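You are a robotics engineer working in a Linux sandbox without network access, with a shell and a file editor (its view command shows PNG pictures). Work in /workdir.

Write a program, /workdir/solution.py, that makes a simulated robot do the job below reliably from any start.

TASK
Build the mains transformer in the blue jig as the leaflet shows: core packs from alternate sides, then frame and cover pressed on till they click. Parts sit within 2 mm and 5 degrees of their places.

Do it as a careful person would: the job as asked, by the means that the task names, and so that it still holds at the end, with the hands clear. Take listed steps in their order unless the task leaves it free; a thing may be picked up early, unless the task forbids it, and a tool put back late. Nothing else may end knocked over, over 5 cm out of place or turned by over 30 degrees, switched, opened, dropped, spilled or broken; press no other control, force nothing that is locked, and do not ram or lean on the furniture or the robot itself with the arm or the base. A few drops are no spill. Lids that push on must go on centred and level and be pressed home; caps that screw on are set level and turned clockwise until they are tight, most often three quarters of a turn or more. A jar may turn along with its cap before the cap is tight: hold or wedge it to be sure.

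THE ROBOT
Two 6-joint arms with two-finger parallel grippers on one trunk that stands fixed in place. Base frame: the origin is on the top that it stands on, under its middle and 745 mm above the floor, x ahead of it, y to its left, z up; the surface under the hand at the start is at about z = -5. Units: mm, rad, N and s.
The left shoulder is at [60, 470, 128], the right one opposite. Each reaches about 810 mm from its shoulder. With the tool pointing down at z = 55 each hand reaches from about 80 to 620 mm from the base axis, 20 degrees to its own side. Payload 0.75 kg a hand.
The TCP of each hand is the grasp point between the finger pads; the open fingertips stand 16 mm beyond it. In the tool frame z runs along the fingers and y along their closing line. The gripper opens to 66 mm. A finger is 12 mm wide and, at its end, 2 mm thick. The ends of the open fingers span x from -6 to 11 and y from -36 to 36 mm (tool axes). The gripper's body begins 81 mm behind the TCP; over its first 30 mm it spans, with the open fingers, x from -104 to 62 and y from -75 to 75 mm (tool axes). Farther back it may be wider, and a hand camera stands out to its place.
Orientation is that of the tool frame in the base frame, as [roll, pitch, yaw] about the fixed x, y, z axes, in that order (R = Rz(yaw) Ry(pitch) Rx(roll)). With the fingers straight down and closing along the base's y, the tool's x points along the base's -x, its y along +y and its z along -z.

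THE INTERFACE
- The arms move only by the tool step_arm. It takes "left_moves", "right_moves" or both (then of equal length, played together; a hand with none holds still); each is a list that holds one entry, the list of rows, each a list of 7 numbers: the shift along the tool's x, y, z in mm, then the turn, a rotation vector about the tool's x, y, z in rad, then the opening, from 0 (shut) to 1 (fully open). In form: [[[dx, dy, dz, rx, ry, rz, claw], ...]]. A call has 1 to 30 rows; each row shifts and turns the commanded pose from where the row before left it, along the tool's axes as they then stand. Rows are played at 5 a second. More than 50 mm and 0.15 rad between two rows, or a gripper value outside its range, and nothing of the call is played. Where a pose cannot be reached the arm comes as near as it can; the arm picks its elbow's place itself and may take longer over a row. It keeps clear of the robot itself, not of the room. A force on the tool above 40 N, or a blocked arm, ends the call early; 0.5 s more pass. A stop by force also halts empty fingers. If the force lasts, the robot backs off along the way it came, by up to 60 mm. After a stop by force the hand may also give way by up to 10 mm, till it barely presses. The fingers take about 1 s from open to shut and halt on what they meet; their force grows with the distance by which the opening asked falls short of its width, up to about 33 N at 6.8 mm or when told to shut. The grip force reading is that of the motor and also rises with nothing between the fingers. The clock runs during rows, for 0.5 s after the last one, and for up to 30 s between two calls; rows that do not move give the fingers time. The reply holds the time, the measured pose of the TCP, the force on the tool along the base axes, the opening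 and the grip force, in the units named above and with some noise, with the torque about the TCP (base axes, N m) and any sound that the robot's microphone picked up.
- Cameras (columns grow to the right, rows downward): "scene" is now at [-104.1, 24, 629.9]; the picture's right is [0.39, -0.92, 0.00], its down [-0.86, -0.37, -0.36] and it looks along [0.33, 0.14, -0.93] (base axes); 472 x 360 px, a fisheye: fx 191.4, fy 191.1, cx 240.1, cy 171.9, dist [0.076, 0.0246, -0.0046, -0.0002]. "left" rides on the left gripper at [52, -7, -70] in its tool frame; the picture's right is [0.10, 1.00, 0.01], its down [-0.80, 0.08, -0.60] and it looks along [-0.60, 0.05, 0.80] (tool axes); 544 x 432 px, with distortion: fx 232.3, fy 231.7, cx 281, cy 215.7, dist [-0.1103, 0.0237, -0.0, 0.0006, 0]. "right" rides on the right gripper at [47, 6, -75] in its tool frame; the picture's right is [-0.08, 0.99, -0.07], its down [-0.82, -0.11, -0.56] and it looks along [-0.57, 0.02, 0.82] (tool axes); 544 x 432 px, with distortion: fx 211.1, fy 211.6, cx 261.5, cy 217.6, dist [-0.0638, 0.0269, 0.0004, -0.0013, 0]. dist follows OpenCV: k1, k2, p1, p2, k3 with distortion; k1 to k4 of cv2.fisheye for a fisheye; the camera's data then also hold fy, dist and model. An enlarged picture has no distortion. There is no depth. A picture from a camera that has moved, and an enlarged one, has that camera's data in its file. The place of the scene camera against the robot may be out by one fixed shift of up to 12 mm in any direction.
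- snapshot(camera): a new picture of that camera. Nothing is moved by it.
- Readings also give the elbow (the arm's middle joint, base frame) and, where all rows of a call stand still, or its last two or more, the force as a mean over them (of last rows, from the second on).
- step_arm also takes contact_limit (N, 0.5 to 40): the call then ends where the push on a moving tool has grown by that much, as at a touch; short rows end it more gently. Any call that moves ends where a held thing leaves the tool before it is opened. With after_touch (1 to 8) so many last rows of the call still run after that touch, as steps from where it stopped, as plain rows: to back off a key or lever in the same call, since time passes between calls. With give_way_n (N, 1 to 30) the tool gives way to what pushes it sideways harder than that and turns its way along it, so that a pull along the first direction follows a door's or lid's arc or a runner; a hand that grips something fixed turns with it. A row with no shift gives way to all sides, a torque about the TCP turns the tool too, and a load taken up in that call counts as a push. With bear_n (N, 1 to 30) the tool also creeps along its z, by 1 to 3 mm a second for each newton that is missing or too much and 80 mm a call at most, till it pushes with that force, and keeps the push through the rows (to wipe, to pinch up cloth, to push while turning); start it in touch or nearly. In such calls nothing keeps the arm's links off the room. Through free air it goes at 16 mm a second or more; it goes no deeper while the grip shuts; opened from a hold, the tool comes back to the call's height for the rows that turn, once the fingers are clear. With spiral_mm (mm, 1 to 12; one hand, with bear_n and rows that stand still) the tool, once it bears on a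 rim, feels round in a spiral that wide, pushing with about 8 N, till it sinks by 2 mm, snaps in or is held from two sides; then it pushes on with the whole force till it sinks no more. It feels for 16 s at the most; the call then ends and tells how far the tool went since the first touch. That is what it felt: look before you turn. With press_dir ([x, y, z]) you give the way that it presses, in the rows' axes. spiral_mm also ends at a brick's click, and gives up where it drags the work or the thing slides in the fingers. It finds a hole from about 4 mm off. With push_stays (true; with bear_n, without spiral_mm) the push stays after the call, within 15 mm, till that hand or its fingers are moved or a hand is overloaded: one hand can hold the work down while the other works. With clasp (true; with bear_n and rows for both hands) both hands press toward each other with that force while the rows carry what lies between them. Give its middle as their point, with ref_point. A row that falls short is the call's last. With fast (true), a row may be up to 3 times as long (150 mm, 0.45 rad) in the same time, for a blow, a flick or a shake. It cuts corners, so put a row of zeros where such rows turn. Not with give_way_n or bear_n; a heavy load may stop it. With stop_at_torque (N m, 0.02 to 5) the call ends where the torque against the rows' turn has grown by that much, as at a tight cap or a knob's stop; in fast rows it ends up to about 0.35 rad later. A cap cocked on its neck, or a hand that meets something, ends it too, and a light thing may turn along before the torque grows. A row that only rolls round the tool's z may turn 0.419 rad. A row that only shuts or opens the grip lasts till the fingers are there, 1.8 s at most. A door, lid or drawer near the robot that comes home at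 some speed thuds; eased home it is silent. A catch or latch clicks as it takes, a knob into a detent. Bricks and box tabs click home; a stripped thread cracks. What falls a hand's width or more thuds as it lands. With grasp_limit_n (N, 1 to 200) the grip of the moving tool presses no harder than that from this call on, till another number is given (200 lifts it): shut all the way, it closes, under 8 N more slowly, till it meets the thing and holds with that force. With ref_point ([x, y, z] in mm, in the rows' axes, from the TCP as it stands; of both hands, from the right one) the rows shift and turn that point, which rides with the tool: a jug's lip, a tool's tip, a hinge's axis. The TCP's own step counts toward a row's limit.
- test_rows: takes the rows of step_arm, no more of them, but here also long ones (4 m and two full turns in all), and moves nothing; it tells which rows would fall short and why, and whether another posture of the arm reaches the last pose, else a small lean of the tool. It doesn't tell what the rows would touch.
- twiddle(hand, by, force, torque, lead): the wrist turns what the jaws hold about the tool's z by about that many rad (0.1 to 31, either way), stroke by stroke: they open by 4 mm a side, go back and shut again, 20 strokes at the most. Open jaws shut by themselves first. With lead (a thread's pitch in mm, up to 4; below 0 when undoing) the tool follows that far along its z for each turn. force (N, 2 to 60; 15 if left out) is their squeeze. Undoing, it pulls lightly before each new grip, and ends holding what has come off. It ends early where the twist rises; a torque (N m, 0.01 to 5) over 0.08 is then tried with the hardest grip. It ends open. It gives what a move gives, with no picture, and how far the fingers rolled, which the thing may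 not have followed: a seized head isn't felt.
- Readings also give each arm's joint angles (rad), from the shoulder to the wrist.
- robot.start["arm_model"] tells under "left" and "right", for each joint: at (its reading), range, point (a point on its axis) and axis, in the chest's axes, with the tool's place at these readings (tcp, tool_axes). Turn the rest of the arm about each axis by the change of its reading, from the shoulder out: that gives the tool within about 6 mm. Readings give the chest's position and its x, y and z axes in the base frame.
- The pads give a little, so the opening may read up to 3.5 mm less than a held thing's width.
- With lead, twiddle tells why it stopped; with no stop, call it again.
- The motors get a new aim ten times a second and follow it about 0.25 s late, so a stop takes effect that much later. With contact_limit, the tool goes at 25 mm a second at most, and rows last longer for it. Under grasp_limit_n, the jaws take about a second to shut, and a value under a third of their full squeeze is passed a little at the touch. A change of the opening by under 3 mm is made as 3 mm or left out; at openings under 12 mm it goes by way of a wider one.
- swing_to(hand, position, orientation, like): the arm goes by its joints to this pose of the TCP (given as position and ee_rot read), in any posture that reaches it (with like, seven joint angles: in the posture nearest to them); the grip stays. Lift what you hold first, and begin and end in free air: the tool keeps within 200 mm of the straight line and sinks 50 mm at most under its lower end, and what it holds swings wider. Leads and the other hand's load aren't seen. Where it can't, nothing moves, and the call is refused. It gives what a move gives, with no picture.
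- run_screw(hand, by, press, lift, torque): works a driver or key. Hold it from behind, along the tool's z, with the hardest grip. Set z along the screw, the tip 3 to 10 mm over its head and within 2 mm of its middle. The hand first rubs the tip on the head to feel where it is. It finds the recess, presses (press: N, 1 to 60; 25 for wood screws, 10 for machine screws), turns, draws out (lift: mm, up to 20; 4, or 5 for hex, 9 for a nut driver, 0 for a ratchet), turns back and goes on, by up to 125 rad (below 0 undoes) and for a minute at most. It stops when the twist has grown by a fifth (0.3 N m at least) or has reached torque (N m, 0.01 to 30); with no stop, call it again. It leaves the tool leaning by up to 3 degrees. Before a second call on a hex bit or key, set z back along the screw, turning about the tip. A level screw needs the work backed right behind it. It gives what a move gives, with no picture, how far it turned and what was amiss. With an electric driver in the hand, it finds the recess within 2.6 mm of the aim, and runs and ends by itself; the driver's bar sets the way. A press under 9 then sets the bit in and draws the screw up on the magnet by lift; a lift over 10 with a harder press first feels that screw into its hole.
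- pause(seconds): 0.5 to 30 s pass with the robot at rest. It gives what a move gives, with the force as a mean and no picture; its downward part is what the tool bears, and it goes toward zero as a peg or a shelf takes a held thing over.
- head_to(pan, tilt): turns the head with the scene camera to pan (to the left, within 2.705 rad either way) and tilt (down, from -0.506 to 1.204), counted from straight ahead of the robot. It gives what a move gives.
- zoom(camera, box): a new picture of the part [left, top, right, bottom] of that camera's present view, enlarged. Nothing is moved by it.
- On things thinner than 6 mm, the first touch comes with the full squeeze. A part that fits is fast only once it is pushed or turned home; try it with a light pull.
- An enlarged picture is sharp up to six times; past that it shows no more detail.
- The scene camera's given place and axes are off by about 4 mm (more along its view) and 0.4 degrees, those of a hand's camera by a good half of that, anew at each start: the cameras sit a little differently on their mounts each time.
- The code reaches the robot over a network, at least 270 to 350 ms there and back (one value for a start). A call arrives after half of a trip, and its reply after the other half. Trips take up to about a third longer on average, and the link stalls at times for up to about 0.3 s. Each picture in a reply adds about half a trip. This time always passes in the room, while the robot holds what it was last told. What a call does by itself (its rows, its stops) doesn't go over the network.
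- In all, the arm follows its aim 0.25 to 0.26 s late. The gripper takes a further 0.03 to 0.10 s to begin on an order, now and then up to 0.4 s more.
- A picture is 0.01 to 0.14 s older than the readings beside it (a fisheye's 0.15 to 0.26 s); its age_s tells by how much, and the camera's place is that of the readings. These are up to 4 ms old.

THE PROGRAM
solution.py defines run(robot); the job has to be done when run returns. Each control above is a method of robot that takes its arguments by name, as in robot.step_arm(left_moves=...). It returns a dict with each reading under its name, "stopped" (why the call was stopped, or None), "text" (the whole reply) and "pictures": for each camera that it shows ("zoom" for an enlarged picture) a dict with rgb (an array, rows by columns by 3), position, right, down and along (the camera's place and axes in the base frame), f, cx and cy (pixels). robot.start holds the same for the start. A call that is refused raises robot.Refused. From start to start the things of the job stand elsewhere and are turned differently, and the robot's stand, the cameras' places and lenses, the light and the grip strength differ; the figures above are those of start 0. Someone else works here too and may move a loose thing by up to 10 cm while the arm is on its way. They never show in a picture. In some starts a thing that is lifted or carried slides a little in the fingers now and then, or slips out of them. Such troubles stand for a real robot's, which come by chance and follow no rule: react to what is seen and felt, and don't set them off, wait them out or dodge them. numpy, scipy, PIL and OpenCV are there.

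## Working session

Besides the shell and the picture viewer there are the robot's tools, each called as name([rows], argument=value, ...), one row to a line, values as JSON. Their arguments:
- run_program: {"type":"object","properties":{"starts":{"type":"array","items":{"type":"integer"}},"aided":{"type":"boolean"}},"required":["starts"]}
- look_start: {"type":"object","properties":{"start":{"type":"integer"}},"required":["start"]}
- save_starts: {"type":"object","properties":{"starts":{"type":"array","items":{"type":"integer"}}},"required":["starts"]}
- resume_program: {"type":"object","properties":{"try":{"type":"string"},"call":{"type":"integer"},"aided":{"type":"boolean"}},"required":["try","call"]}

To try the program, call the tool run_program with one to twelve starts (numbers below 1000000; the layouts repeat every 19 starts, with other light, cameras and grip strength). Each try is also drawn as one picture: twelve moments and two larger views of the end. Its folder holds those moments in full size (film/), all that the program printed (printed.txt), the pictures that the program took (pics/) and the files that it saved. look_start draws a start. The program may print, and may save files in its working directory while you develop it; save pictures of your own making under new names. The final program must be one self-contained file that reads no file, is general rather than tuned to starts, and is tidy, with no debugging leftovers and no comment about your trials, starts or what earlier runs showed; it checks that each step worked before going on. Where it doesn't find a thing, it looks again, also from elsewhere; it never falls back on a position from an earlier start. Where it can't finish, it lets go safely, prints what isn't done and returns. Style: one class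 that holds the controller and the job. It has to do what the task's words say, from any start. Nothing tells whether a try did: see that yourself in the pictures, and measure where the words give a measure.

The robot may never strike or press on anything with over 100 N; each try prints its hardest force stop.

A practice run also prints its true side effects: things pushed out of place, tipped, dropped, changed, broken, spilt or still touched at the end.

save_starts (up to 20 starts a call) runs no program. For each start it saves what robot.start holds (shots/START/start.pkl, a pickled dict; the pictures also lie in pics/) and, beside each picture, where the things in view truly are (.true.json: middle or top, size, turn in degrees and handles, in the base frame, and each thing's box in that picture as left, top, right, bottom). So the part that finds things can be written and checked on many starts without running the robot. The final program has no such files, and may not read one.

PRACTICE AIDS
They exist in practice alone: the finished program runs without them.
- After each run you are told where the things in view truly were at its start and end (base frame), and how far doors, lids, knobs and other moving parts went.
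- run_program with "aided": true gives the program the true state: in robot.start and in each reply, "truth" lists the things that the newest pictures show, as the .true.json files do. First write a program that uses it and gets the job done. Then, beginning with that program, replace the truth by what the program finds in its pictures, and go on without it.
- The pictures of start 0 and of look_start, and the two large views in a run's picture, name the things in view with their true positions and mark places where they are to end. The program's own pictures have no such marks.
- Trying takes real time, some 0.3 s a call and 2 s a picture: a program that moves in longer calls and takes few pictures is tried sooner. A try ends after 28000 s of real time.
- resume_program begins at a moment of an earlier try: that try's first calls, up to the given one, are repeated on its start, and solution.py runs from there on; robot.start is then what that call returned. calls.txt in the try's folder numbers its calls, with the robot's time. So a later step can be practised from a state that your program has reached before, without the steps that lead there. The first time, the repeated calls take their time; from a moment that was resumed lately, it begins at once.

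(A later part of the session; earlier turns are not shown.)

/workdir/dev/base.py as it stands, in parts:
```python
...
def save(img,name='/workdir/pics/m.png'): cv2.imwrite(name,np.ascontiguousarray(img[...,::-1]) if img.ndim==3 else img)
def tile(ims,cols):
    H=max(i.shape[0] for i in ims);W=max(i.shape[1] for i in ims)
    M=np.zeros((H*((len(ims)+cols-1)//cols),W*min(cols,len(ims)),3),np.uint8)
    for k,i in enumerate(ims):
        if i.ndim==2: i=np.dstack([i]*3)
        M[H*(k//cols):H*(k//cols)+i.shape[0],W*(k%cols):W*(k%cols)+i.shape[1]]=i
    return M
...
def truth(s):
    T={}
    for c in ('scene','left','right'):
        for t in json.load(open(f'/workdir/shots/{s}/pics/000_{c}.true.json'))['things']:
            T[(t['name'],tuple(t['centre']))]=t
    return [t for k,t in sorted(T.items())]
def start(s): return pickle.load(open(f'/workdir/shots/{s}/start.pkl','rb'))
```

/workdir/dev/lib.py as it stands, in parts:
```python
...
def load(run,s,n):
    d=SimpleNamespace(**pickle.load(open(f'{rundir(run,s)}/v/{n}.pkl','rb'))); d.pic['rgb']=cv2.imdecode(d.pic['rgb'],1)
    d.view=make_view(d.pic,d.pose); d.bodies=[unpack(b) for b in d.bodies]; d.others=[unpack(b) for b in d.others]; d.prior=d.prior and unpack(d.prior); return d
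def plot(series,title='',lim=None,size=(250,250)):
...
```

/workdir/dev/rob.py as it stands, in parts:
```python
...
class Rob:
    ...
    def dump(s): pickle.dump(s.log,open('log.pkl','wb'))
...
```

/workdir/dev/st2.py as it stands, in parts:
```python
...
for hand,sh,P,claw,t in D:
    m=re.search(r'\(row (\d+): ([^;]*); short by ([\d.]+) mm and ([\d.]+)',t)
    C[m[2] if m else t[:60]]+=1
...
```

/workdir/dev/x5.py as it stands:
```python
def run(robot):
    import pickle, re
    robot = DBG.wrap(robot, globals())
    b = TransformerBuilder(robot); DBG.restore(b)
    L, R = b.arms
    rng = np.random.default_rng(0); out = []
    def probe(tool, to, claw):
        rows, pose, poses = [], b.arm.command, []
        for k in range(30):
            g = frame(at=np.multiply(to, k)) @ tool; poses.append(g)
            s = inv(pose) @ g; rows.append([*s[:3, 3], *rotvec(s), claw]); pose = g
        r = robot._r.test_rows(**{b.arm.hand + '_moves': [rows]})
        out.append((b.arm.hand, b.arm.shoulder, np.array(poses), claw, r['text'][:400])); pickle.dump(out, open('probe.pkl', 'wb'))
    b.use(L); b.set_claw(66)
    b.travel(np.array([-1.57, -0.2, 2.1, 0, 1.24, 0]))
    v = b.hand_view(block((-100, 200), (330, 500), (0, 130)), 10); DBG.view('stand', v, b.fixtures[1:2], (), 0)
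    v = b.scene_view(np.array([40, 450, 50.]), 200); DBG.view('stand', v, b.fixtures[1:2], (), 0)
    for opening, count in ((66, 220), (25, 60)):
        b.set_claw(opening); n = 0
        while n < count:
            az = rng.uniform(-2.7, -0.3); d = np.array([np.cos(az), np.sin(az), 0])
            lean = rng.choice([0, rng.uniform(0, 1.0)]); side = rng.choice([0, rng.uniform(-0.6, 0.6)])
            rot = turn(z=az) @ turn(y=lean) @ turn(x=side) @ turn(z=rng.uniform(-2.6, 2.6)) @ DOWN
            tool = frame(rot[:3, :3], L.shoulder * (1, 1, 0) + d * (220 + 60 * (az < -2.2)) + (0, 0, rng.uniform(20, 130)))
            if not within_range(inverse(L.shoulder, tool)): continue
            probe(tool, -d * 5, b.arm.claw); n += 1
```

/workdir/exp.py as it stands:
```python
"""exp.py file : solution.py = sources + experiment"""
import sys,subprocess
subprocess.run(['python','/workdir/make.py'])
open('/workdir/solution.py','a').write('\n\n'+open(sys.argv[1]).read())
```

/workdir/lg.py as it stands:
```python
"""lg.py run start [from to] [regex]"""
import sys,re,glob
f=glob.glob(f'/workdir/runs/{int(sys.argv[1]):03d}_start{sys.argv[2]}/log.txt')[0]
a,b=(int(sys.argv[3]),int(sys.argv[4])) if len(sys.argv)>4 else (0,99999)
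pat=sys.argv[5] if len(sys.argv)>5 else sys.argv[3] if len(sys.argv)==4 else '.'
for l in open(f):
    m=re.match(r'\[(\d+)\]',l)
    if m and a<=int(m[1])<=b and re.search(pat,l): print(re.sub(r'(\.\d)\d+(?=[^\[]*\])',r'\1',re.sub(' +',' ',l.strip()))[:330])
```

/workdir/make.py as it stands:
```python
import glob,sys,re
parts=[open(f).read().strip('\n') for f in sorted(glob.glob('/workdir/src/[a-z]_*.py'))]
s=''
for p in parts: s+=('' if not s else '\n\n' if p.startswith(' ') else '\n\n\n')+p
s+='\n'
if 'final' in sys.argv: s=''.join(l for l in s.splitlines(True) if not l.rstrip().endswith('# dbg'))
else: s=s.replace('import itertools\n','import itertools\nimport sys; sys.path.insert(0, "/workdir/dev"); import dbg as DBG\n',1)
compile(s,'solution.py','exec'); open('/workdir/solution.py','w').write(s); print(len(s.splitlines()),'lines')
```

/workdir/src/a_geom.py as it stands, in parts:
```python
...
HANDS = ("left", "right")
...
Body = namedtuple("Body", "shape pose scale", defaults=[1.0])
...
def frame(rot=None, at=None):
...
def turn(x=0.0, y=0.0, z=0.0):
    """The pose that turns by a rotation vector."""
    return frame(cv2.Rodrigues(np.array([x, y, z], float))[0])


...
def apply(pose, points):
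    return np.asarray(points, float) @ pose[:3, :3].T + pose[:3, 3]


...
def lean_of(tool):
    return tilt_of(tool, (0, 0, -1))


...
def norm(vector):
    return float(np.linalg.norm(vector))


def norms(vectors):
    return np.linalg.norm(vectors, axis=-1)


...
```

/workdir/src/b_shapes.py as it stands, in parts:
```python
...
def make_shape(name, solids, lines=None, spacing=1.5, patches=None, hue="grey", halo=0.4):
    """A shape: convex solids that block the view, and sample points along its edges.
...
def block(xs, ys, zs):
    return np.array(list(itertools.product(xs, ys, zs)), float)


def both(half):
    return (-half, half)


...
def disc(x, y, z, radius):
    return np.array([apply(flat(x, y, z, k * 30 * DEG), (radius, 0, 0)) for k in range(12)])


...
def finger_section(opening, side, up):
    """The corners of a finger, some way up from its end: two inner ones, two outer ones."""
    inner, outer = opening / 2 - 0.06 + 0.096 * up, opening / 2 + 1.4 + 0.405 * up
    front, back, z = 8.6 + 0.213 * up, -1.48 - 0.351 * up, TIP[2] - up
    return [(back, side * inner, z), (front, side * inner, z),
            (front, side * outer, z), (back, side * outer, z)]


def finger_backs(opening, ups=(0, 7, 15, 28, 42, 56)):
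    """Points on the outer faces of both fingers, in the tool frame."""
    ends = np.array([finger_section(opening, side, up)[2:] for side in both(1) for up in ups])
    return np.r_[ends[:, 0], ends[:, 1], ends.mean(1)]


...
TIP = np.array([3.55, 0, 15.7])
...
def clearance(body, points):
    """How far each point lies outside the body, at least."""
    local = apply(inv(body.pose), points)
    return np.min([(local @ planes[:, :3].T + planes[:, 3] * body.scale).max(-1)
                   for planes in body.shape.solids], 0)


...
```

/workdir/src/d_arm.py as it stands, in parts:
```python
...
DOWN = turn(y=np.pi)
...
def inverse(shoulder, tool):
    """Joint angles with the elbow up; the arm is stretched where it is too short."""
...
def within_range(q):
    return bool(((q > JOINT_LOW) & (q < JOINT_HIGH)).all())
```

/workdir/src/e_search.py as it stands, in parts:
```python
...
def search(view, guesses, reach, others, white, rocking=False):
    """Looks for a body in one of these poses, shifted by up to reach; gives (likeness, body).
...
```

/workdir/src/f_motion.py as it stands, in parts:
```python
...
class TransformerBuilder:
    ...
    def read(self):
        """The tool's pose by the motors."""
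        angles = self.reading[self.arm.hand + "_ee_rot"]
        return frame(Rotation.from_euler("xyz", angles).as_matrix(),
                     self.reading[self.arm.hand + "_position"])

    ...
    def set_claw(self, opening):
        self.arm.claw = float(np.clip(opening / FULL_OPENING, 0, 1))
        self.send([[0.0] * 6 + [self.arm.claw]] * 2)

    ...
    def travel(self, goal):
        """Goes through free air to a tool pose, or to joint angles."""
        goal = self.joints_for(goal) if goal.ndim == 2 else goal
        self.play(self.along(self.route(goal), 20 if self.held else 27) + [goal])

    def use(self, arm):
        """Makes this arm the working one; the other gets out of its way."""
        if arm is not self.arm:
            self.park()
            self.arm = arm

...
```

View /workdir/pics/m.png

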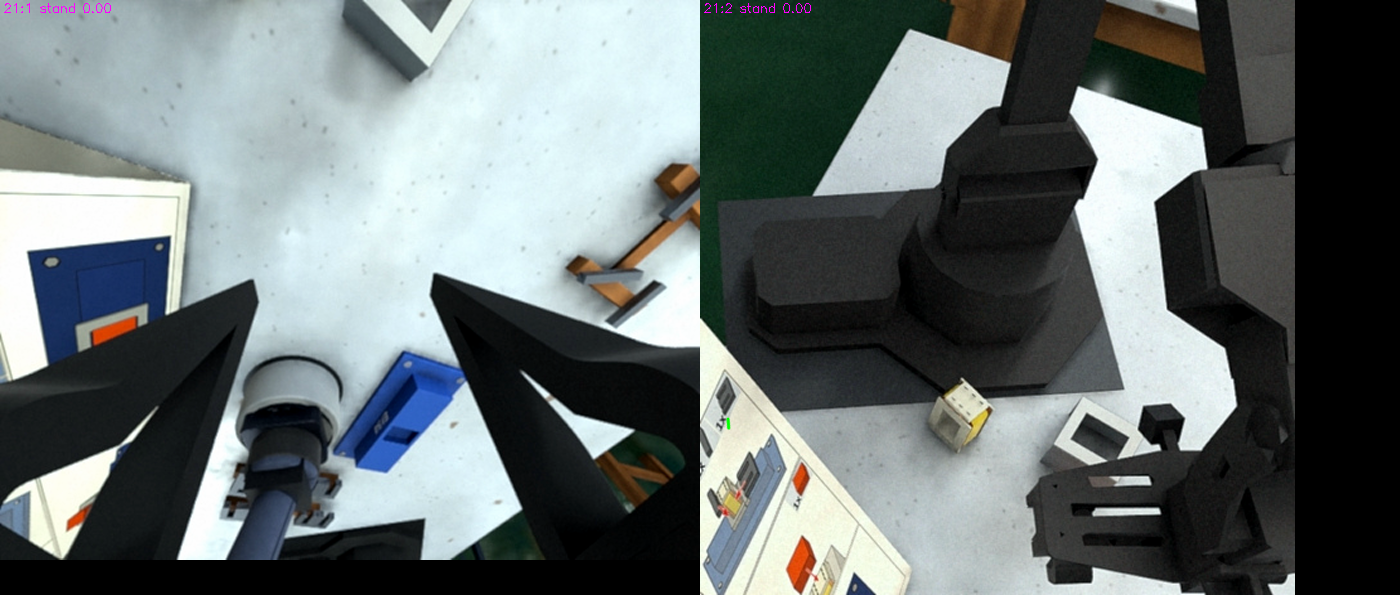

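```bash
cd /workdir/dev && cat > st3.py <<'E'
from lib import *
from scipy.optimize import least_squares
B=pickle.load(open('B.pkl','rb'))
def pts(T,claw,sh,ups=(0,4,8,15,22,28,35,42,56,65)):
    P=np.array([finger_section(claw*66,s,u) for s in both(1) for u in ups]).reshape(-1,3)
    return apply(T,P)-sh*(1,1,0)
PP=[pts(T,c,sh) for sh,T,c,_,_ in B]
# closest by radius
S=[];XY=[]
for P in PP:
    r=norms(P[:,:2]); k=np.argmin(np.hypot(np.maximum(r-100,0),np.maximum(P[:,2]-70,0))); S.append((r[k],P[k,2],*P[k,:2]))
S=np.array(S); back=S[:,2]<-60; low=S[:,1]<65
save(tile([plot([(S[~back,0],S[~back,1])],'r z',((0,0),(220,140)),(660,420))],1),'m') if 0 else None
im=np.full((620,1300,3),255,np.uint8)
for (r,z,x,y),b in zip(S,B):
    c=(255,0,0) if x<-60 else (0,0,255) if b[2]>0.9 else (0,160,0)
    cv2.circle(im,(int(r*3),600-int(z*4)),2,c,-1)
    cv2.circle(im,(int(1080+x*1.6),50-int(y*1.6)),2,(255,0,0) if z>80 else (0,160,0) if z>60 else (0,0,255),-1)
for r in range(0,221,20): cv2.putText(im,str(r),(r*3,615),0,.35,(0,0,0)); cv2.line(im,(r*3,0),(r*3,600),(220,220,220))
for z in range(0,141,20): cv2.putText(im,str(z),(0,600-z*4),0,.35,(0,0,0)); cv2.line(im,(0,600-z*4),(660,600-z*4),(220,220,220))
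cv2.circle(im,(1080,50),int(120*1.6),(180,180,180))
cv2.imwrite('/workdir/pics/m.png',im[...,::-1])
E
python st3.py
```

```text
(no output)
```

View /workdir/pics/m.png

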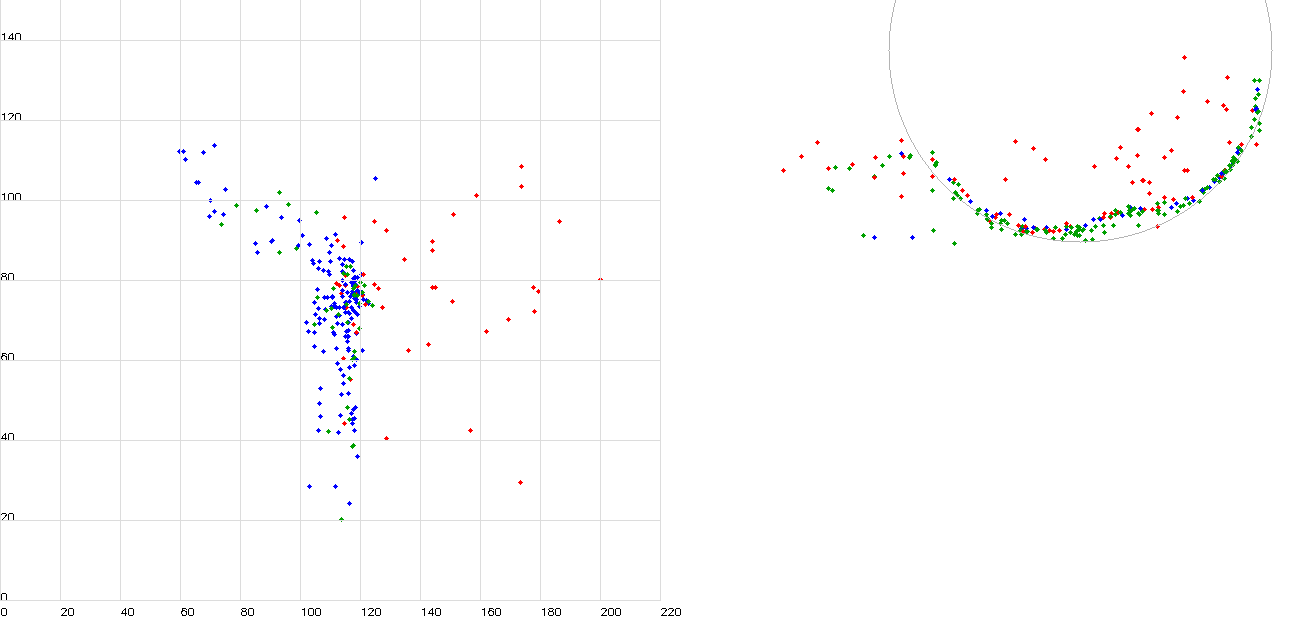

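```bash
cd /workdir/dev && sed -n 1,40p base.py | grep -n "def truth" -A8; cat > st4.py <<'E'
from lib import *
for s in range(39):
    st=start(s); 
    T=truth(s); T=T if isinstance(T,list) else list(T.values())
    sh=[np.add(st['arm_model'][h]['point'][1],st['chest position']) for h in HANDS]
    o=[]
    for t in T:
        for k,p in enumerate(sh):
            rel=np.array(t['centre'][:2])-p[:2]
            if norm(rel)<(190 if 'jig' not in t['name'] else 330) and 'rest' not in t['name']: o.append(f"{t['name'][:8]} {'LR'[k]} {rel.round(0)} r{norm(rel):.0f} y{t['yaw']:.0f}")
    print(s,s%19,sh[0].round(0),'; '.join(o))
E
python st4.py
```

```text
0 0 [ 60. 470. 128.] 
1 1 [ 60. 470. 128.] e-shaped L [ -40. -168.] r173 y3; e-shaped L [  36. -163.] r167 y-179
2 2 [ 60. 470. 128.] clamp fr L [  62. -163.] r174 y51; mains co L [ -39. -133.] r139 y-144
3 3 [ 60. 470. 128.] straight R [ 33. 186.] r189 y-149
4 4 [ 60. 470. 128.] e-shaped R [-113.  135.] r176 y124; e-shaped R [-58. 177.] r186 y13
5 5 [ 60. 470. 128.] e-shaped R [ 12. 173.] r173 y-71
6 6 [ 60. 470. 128.] 
7 7 [ 60. 470. 128.] 
8 8 [ 60. 470. 128.] clamp fr R [ -1. 186.] r186 y61
9 9 [ 60. 470. 128.] straight R [-17. 127.] r128 y-64; straight R [ 48. 172.] r179 y-64
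10 10 [ 60. 470. 128.] 
11 11 [ 60. 470. 128.] e-shaped R [-110.  145.] r182 y78; e-shaped R [-18. 126.] r127 y78; straight L [  -3. -179.] r179 y145
12 12 [ 60. 470. 128.] e-shaped R [ 72. 171.] r186 y-128; terminal L [165. -28.] r167 y-164
13 13 [ 60. 470. 128.] e-shaped R [-104.  139.] r174 y53
14 14 [ 60. 470. 128.] 
15 15 [ 60. 470. 128.] e-shaped L [  44. -150.] r156 y-160; e-shaped L [ 123. -121.] r172 y-160
16 16 [ 60. 470. 128.] 
17 17 [ 60. 470. 128.] e-shaped R [-67. 138.] r153 y-68
18 18 [ 60. 470. 128.] terminal L [  15. -167.] r168 y118
19 0 [ 60. 470. 128.] 
20 1 [ 60. 470. 128.] e-shaped L [ -40. -168.] r173 y3; e-shaped L [  36. -163.] r167 y-179
21 2 [ 60. 470. 128.] clamp fr L [  62. -163.] r175 y51; mains co L [ -39. -133.] r139 y-144
22 3 [ 60. 470. 128.] straight R [ 33. 186.] r189 y-149
23 4 [ 60. 470. 128.] e-shaped R [-113.  135.] r176 y124; e-shaped R [-58. 177.] r186 y13
24 5 [ 60. 470. 128.] e-shaped R [ 12. 173.] r173 y-71
25 6 [ 60. 470. 128.] 
26 7 [ 60. 470. 128.] 
27 8 [ 60. 470. 128.] clamp fr R [ -1. 186.] r186 y61
28 9 [ 60. 470. 128.] straight R [-17. 127.] r128 y-64; straight R [ 48. 172.] r179 y-64
29 10 [ 60. 470. 128.] 
30 11 [ 60. 470. 128.] e-shaped R [-110.  145.] r182 y78; e-shaped R [-18. 126.] r127 y78; straight L [  -3. -179.] r179 y145
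31 12 [ 60. 470. 128.] e-shaped R [ 72. 171.] r185 y-128; terminal L [165. -28.] r167 y-164
32 13 [ 60. 470. 128.] e-shaped R [-104.  139.] r174 y53
33 14 [ 60. 470. 128.] 
34 15 [ 60. 470. 128.] e-shaped L [  44. -150.] r156 y-160; e-shaped L [ 123. -121.] r173 y-160
35 16 [ 60. 470. 128.] 
36 17 [ 60. 470. 128.] e-shaped R [-67. 138.] r153 y-68
37 18 [ 60. 470. 128.] terminal L [  15. -167.] r168 y118
38 0 [ 60. 470. 128.] 
```

```bash
cd /workdir && python - <<'E'
s=open('dev/x5.py').read()
s=s[:s.index("    b.use(L)")]+'''
    for arm, sg in ((L, -1), (R, 1)):
        b.use(arm); b.set_claw(0)
        b.travel(np.array([sg * 1.57, -0.2, 2.1, 0, 1.24, 0]))
        for az in np.arange(0.0, 2.75, 0.07) * sg:
            d = np.array([np.cos(az), np.sin(az), 0])
            for z in (8, 22, 50):
                rot = turn(z=az) @ turn(y=0.6) @ DOWN
                probe(frame(rot[:3, :3], arm.shoulder * (1, 1, 0) + d * (170 + 50 * (abs(az) > 2.4)) + (0, 0, z)) @ frame(at=-TIP), -d * 3, b.arm.claw)
    for opening, count in ((66, 120), (25, 40)):
        b.set_claw(opening); n = 0
        while n < count:
            az = rng.uniform(0.3, 2.7); d = np.array([np.cos(az), np.sin(az), 0])
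            lean = rng.choice([0, rng.uniform(0, 1.0)]); side = rng.choice([0, rng.uniform(-0.6, 0.6)])
            rot = turn(z=az) @ turn(y=lean) @ turn(x=side) @ turn(z=rng.uniform(-2.6, 2.6)) @ DOWN
            tool = frame(rot[:3, :3], R.shoulder * (1, 1, 0) + d * (220 + 60 * (az > 2.2)) + (0, 0, rng.uniform(20, 130)))
            if not within_range(inverse(R.shoulder, tool)): continue
            probe(tool, -d * 5, b.arm.claw); n += 1
'''
open('dev/x6.py','w').write(s)
E
python exp.py dev/x6.py; python lg.py 33 30 'plan|MISH'
```

```text
2083 lines
[79] plan 0.382 left [282.5 75.5 -4.0] [-0. -1. -0.] 31 None
[123] plan 0.200 right [ 58.4 -257.4 9.4] [-1. 0. -0.] 55 None
[171] plan 0.200 left [ 64.7 173.2 9.4] [-1. 0. -0.] 48 None
[218] plan 2.200 right [ -32.6 -238.0 9.4] [ 1. -0. -0.] 29 None
[270] plan 1.046 left [111.0 255.5 9.4] [-0.9 0. 0.2 ] 24 None
[336] plan 0.146 right [ -51.2 -325.2 9.4] [-1. 0. -0.] 22 None
[378] plan 0.261 left [ 63. 290.0 9.4] [-1. 0. -0.] 24 None
[430] plan 6.190 right [ 39.8 -344.7 9.4] [-0.9 0. 0.2 ] 16 [ 285. -315. -4.0]
[461] plan 2.165 right [ 285.2 -315.3 -4.2] [ 1. -0. -0.] 15 None
[503] plan 1.062 left [ 11.2 218.2 9.4] [-0.9 0. 0.2 ] 8 None
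[577] plan 0.000 right [307.5 -71.3 -4.0] [-0. -1. -0.] 24 None
[632] plan 0.353 right [175.8 88.9 -4.4 ] [-0. -1. -0.] 42 None
```

resume_program(try="033_start21", call=78, aided=true)

```text
start 21: the program ran to its end; ended at 341 s after 407 calls; force stops 0; side effects: none; picture: runs/035_start21/film.png
truly, at the start (base frame, mm): mains coil middle [21.0, 337.0, 27.0], turned -144.0 degrees; e-shaped core pack middle [-17.0, -263.0, 16.0], turned 58.0 degrees; straight core pack middle [344.0, 81.0, 16.0], turned 144.0 degrees; e-shaped core pack middle [5.0, -174.0, 16.0], turned 64.0 degrees; straight core pack middle [405.0, 151.0, 16.0], turned 55.0 degrees; e-shaped core pack middle [-113.0, -211.0, 16.0], turned 64.0 degrees; straight core pack middle [305.0, 117.0, 16.0], turned -93.0 degrees; e-shaped core pack middle [-84.0, -139.0, 16.0], turned -32.0 degrees; straight core pack middle [348.0, 188.0, 16.0], turned 144.0 degrees; clamp frame middle [122.0, 307.0, 17.0], turned 51.0 degrees; terminal cover middle [303.0, 21.0, 7.0], turned 55.0 degrees; short pack rest middle [346.0, 134.0, 6.0], turned 54.0 degrees
truly, at the end (base frame, mm): mains coil middle [21.0, 337.0, 27.0], turned -144.0 degrees; e-shaped core pack middle [-17.0, -263.0, 16.0], turned 58.0 degrees; straight core pack middle [344.0, 81.0, 16.0], turned 144.0 degrees; e-shaped core pack middle [5.0, -174.0, 16.0], turned 64.0 degrees; straight core pack middle [405.0, 151.0, 16.0], turned 55.0 degrees; e-shaped core pack middle [-113.0, -211.0, 16.0], turned 64.0 degrees; straight core pack middle [305.0, 117.0, 16.0], turned -93.0 degrees; e-shaped core pack middle [-84.0, -139.0, 16.0], turned -32.0 degrees; straight core pack middle [348.0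, 188.0, 16.0], turned 144.0 degrees; clamp frame middle [122.0, 307.0, 17.0], turned 51.0 degrees; terminal cover middle [303.0, 21.0, 7.0], turned 55.0 degrees; long pack rest middle [-55.0, -194.0, 6.0], turned 64.0 degrees; leaflet middle [-210.0, 72.0, 135.0], turned 65.0 degrees
```

```bash
cd /workdir/dev && cat > st5.py <<'E'
from lib import *
import collections
B=[]
for r in ('034','035'):
  for hand,sh,P,claw,t in pickle.load(open(f'/workdir/runs/{r}_start21/probe.pkl','rb')):
    m=re.search(r'\(row (\d+): ([^;]*); short by ([\d.]+) mm and ([\d.]+)',t)
    if m and 'body' in m[2] and int(m[1])>1:
        k=int(m[1])-1; d=(P[1]-P[0])[:3,3]; d/=norm(d); T=frame(at=-d*float(m[3]))@P[k]; B.append((sh,T,claw,float(m[3]),float(m[4])))
pickle.dump(B,open('B.pkl','wb')); print(len(B))
im=np.full((800,1200,3),255,np.uint8); f=lambda x,y:(int(750+x*3),int(400-y*3))
for g in range(-240,141,20): cv2.line(im,f(g,-140),f(g,140),(225,225,225)); cv2.putText(im,str(g),f(g,0),0,.35,(0,0,0)); cv2.line(im,f(-250,g),f(150,g),(225,225,225)); cv2.putText(im,str(g),f(0,g),0,.35,(0,0,0))
for sh,T,c,_,_ in B:
    if c==0:
        x,y,z=apply(T,TIP)-sh*(1,1,0); cv2.circle(im,f(x,y),2,(255,0,0) if z<10 else (0,160,0) if z<30 else (0,0,255),-1)
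cv2.imwrite('/workdir/pics/m.png',im[...,::-1])
E
python st5.py
```

```text
630
```

View /workdir/pics/m.png

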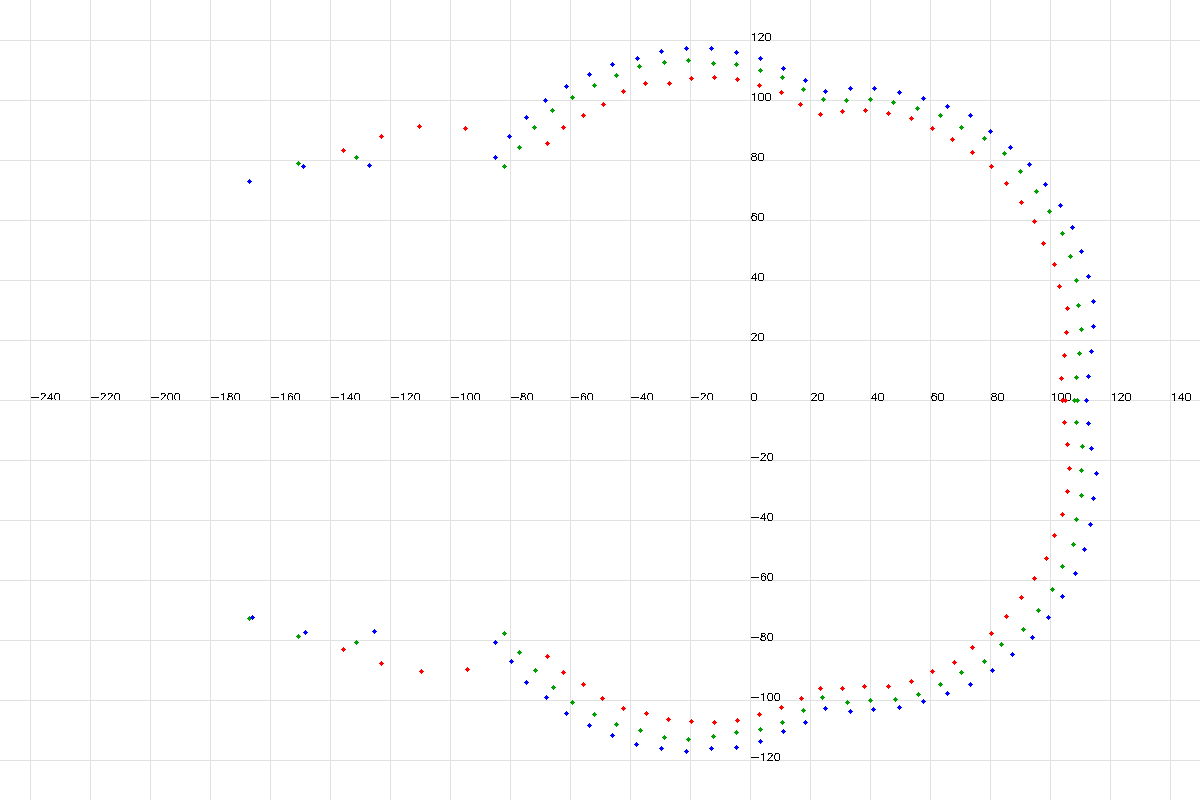

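```bash
cd /workdir/dev && cat > st6.py <<'E'
from lib import *
from scipy.optimize import least_squares
B=pickle.load(open('B.pkl','rb'))
P=np.array([apply(T,finger_backs(c*66))-sh for sh,T,c,_,_ in B]); P[...,1]=np.abs(P[...,1])
def res(p,full=False):
    S=p.reshape(-1,4); d=norms(P[:,:,None]-S[:,:3])-S[:,3]
    return d if full else d.min((1,2))
r=least_squares(res,np.array([-18,38,-80,79,37,26,-80,78,-130,0,-90,78.]),loss='soft_l1')
print(r.x.reshape(-1,4)); e=res(r.x); print(np.percentile(e,[0,1,5,25,50,75,95,99,100]))
d=res(r.x,True)
up=np.array([np.unravel_index(x.argmin(),x.shape) for x in d])
for u in range(6): m=up[:,0]%6==u; print(u,m.sum(),e[m].mean().round(1),e[m].std().round(1))
for k in np.argsort(-np.abs(e))[:25]: print(e[k].round(1),up[k],P[k,up[k,0]].round(0),B[k][2],round(lean_of(B[k][1]),2),inverse(*B[k][:2]))
E
python st6.py
```

```text
[[ -22.82   52.65  -68.81   64.34]
 [  43.65   32.29  -76.91   66.82]
 [-145.32  -13.42  -63.48   86.09]]
[-27.32 -22.38 -10.39  -1.8   -0.05   2.13   6.14  10.76  42.59]
0 272 -3.0 6.3
1 71 0.2 2.7
2 86 0.5 2.2
3 83 1.6 2.8
4 38 2.7 4.6
5 80 3.8 6.0
42.6 [11  2] [-113.  110.  -50.] 0.3787878787878788 0.6 [ 2.67 -0.15  2.52 -0.56  1.17  0.17]
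-27.3 [0 0] [-23.  66. -34.] 1.0 0.8 [ 2.45 -0.13  2.48 -0.23  1.57  1.67]
-26.9 [12  0] [-28.  66. -34.] 1.0 0.12 [ 1.39 -0.85  2.65  0.07  1.45  2.4 ]
-24.5 [12  1] [ 56.  43. -38.] 1.0 0.0 [ 0.67 -0.86  2.64 -0.    1.36  1.59]
23.8 [4 2] [-118.   92.  -75.] 0.3787878787878788 0.47 [ 2.02 -0.15  2.6   0.52  0.98  0.6 ]
-23.3 [0 0] [-23.  68. -31.] 1.0 0.0 [-1.47 -0.97  2.65 -0.    1.45  0.35]
-22.6 [0 0] [-30.  57. -28.] 1.0 0.0 [-2.01 -0.89  2.62 -0.    1.41  1.25]
-22.6 [12  1] [ 58.  51. -39.] 0.3787878787878788 0.0 [ 0.73 -0.93  2.67 -0.    1.4   1.61]
-22.6 [12  0] [-12.  70. -33.] 1.0 0.91 [-1.82  0.02  2.41  0.04  1.63  1.55]
21.9 [5 2] [-154.   94.  -57.] 1.0 0.48 [-2.75 -0.08  2.42  0.52  1.06  0.13]
-21.9 [24  1] [ 54.  42. -34.] 1.0 0.54 [-1.   -0.35  2.52  0.04  1.51  1.89]
-20.5 [0 0] [-20.  70. -29.] 1.0 0.84 [-1.34 -0.08  2.45 -0.16  1.6   1.28]
-19.7 [12  0] [-18.  75. -30.] 0.3787878787878788 0.79 [-1.46 -0.23  2.47 -0.06  1.69  0.11]
-19.6 [0 1] [ 59.  30. -32.] 1.0 0.0 [ 0.53 -0.88  2.63 -0.    1.39  1.22]
-18.8 [0 0] [-34.  56. -25.] 0.3787878787878788 0.46 [-1.28 -0.78  2.63 -0.3   1.64  2.36]
-18.1 [30  1] [ 63.  40. -33.] 1.0 0.74 [ 0.16 -0.15  2.46  0.08  1.57 -1.09]
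-18.0 [6 1] [ 74.  40. -39.] 1.0 0.2 [-0.13 -0.75  2.62 -0.19  1.34 -1.01]
-17.8 [0 1] [ 62.  36. -32.] 0.3787878787878788 0.47 [-0.01 -0.59  2.58  0.23  1.56  0.05]
-17.7 [0 1] [ 33.  55. -35.] 0.3787878787878788 0.21 [-1.11 -0.76  2.62 -0.    1.49  1.32]
-17.5 [0 1] [ 60.  42. -31.] 1.0 0.28 [-0.15 -0.78  2.61 -0.25  1.44  2.  ]
-17.3 [18  0] [-16.  63. -23.] 1.0 0.0 [ 1.83 -0.9   2.61  0.    1.43 -1.63]
-17.1 [18  0] [  1.  74. -34.] 1.0 1.05 [ 1.55  0.04  2.39 -0.16  1.74 -0.33]
-16.7 [0 1] [ 65.  26. -32.] 1.0 0.57 [ 0.38 -0.62  2.61 -0.38  1.59  2.64]
-15.9 [12  1] [ 57.  63. -39.] 1.0 0.46 [-0.42 -0.54  2.56 -0.    1.58 -0.15]
14.7 [11  2] [-124.   85.  -64.] 0.0 0.6 [ 2.38  0.06  2.44 -0.    1.24 -0.  ]
```

```bash
cd /workdir/dev && cat > st7.py <<'E'
from lib import *
B=pickle.load(open('B.pkl','rb'))
def zone(top=-40,bot=-98,r=80,tail=85,ttop=-28):
    return Body(make_shape('z',[np.concatenate([disc(*c,r) for c in block([x],both(y),(bot,top))]) for x,y in ((-18,38),(37,26))]+[block((-215,0),both(tail),(-140,ttop))]),frame())
for ups in ((0,7,15,28,42,56),range(0,71,7)):
  P=np.array([apply(T,finger_backs(c*66,ups))-sh for sh,T,c,_,_ in B])
  for kw in ({},dict(top=-35),dict(top=-45),dict(r=78),dict(tail=90)):
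    Z=zone(**kw); d=clearance(Z,P); e=d.min(1); print(kw,np.percentile(e,[0,1,5,25,50,75,95,99,100]))
d=clearance(zone(),P); e=d.min(1)
for k in np.argsort(-np.abs(e))[:30]: print(e[k].round(1),P[k,d[k].argmin()].round(0),round(B[k][2],1),round(lean_of(B[k][1]),2),inverse(*B[k][:2]))
E
python st7.py
```

```text
{} [-26.66 -23.62 -16.7   -5.22  -3.77  -2.22   4.78  16.64  25.41]
{'top': -35} [-26.66 -23.62 -16.7   -5.73  -4.17  -2.74   2.9   13.02  25.41]
{'top': -45} [-26.66 -23.62 -16.7   -5.06  -3.49  -1.47   7.28  21.04  26.97]
{'r': 78} [-26.66 -23.62 -16.7   -3.64  -2.09  -0.83   6.03  16.64  25.41]
{'tail': 90} [-31.66 -27.07 -20.58  -5.51  -3.96  -2.29   4.19  16.64  24.3 ]
{} [-26.66 -23.96 -17.01  -5.56  -4.07  -2.6    3.47  16.12  24.3 ]
{'top': -35} [-26.66 -23.96 -17.01  -6.14  -4.33  -3.02   2.2   13.02  19.43]
{'top': -45} [-26.66 -23.96 -17.01  -5.31  -3.65  -1.78   7.2   19.69  26.97]
{'r': 78} [-26.66 -23.96 -17.01  -4.04  -2.34  -1.08   4.37  16.12  24.3 ]
{'tail': 90} [-31.66 -28.09 -21.09  -5.9   -4.2   -2.73   2.91  16.04  24.3 ]
-26.7 [-117.  -58.  -82.] 0.4 0.81 [-2.21  0.1   2.38 -0.28  1.44 -1.01]
-25.7 [-189.   59.  -57.] 0.0 0.6 [ 2.73  0.14  2.25 -0.    1.35  0.  ]
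-25.7 [-189.   59.  -71.] 0.0 0.6 [ 2.73  0.18  2.26 -0.    1.3   0.  ]
-25.7 [-189.  -59.  -71.] 0.0 0.6 [-2.73  0.18  2.26  0.    1.3  -0.  ]
-25.7 [-189.  -59.  -57.] 0.0 0.6 [-2.73  0.14  2.25  0.    1.35 -0.  ]
-25.5 [-189.   60.  -60.] 1.0 0.59 [ 2.65  0.16  2.17  0.    1.4  -0.9 ]
24.3 [  75. -105.  -16.] 1.0 0.0 [-0.91 -0.93  2.59  0.    1.48 -1.67]
-24.0 [-186.  -61.  -71.] 1.0 0.74 [-2.8   0.08  2.18  0.11  1.62 -1.06]
-23.9 [-189.  -61.  -88.] 1.0 0.67 [-2.74  0.11  2.32  0.22  1.35 -0.72]
-22.8 [-192.  -60.  -69.] 1.0 0.27 [-2.58 -0.13  2.43  0.    1.11 -0.27]
-22.1 [-192.  -63.  -53.] 0.4 0.24 [-2.49 -0.13  2.49 -0.21  0.96 -0.01]
22.0 [115.  49. -18.] 1.0 0.0 [ 0.33 -0.95  2.61  0.    1.48 -2.07]
-21.9 [-185.  -63.  -51.] 0.0 0.6 [-2.66  0.15  2.3  -0.    1.29  0.  ]
-21.9 [-185.   63.  -51.] 0.0 0.6 [ 2.66  0.15  2.3   0.    1.29 -0.  ]
-21.6 [-191.   62.  -50.] 1.0 0.03 [ 2.58 -0.21  2.46  0.    0.92 -0.86]
-21.6 [-191.  -63.  -84.] 0.4 0.41 [-2.69 -0.04  2.38 -0.    1.21 -0.94]
-21.5 [-111.   64.  -51.] 1.0 0.11 [ 2.48 -0.32  2.6   0.15  0.87 -2.03]
-21.0 [-126.  -64.  -83.] 0.4 0.55 [-1.99 -0.3   2.62 -0.49  1.18 -0.57]
-20.8 [-101.   64.  -49.] 1.0 0.53 [ 2.08 -0.17  2.6   0.53  1.06 -2.44]
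-20.7 [-178.   64.  -49.] 0.0 0.6 [ 2.73  0.07  2.22 -0.    1.45  0.  ]
-20.7 [-177.  -63.  -49.] 0.0 0.6 [-2.73  0.07  2.22 -0.    1.45  0.  ]
-20.2 [-93. -65. -51.] 0.4 0.0 [-2.36 -0.44  2.72  0.    0.87 -2.55]
-20.0 [-97. -65. -54.] 1.0 0.67 [-2.39 -0.    2.34 -0.09  1.48  1.6 ]
-19.6 [-194.   65.  -55.] 1.0 0.47 [ 2.28 -0.15  2.44  0.49  1.1  -1.34]
-19.4 [-177.  -66.  -50.] 0.0 0.6 [-2.66  0.11  2.29 -0.    1.34  0.  ]
-19.4 [-177.   66.  -50.] 0.0 0.6 [ 2.66  0.11  2.29  0.    1.34 -0.  ]
19.4 [  17. -104.   -9.] 1.0 0.0 [-1.12 -1.    2.61 -0.    1.53  2.39]
-19.0 [-106.  -66.  -49.] 0.4 0.22 [-2.57 -0.37  2.55 -0.    1.18  1.95]
-18.7 [-196.  -63.  -59.] 1.0 0.16 [-2.67 -0.21  2.51  0.21  0.88 -0.26]
-18.4 [-119.  -67.  -65.] 1.0 0.67 [-2.42  0.03  2.31 -0.    1.47  0.41]
```

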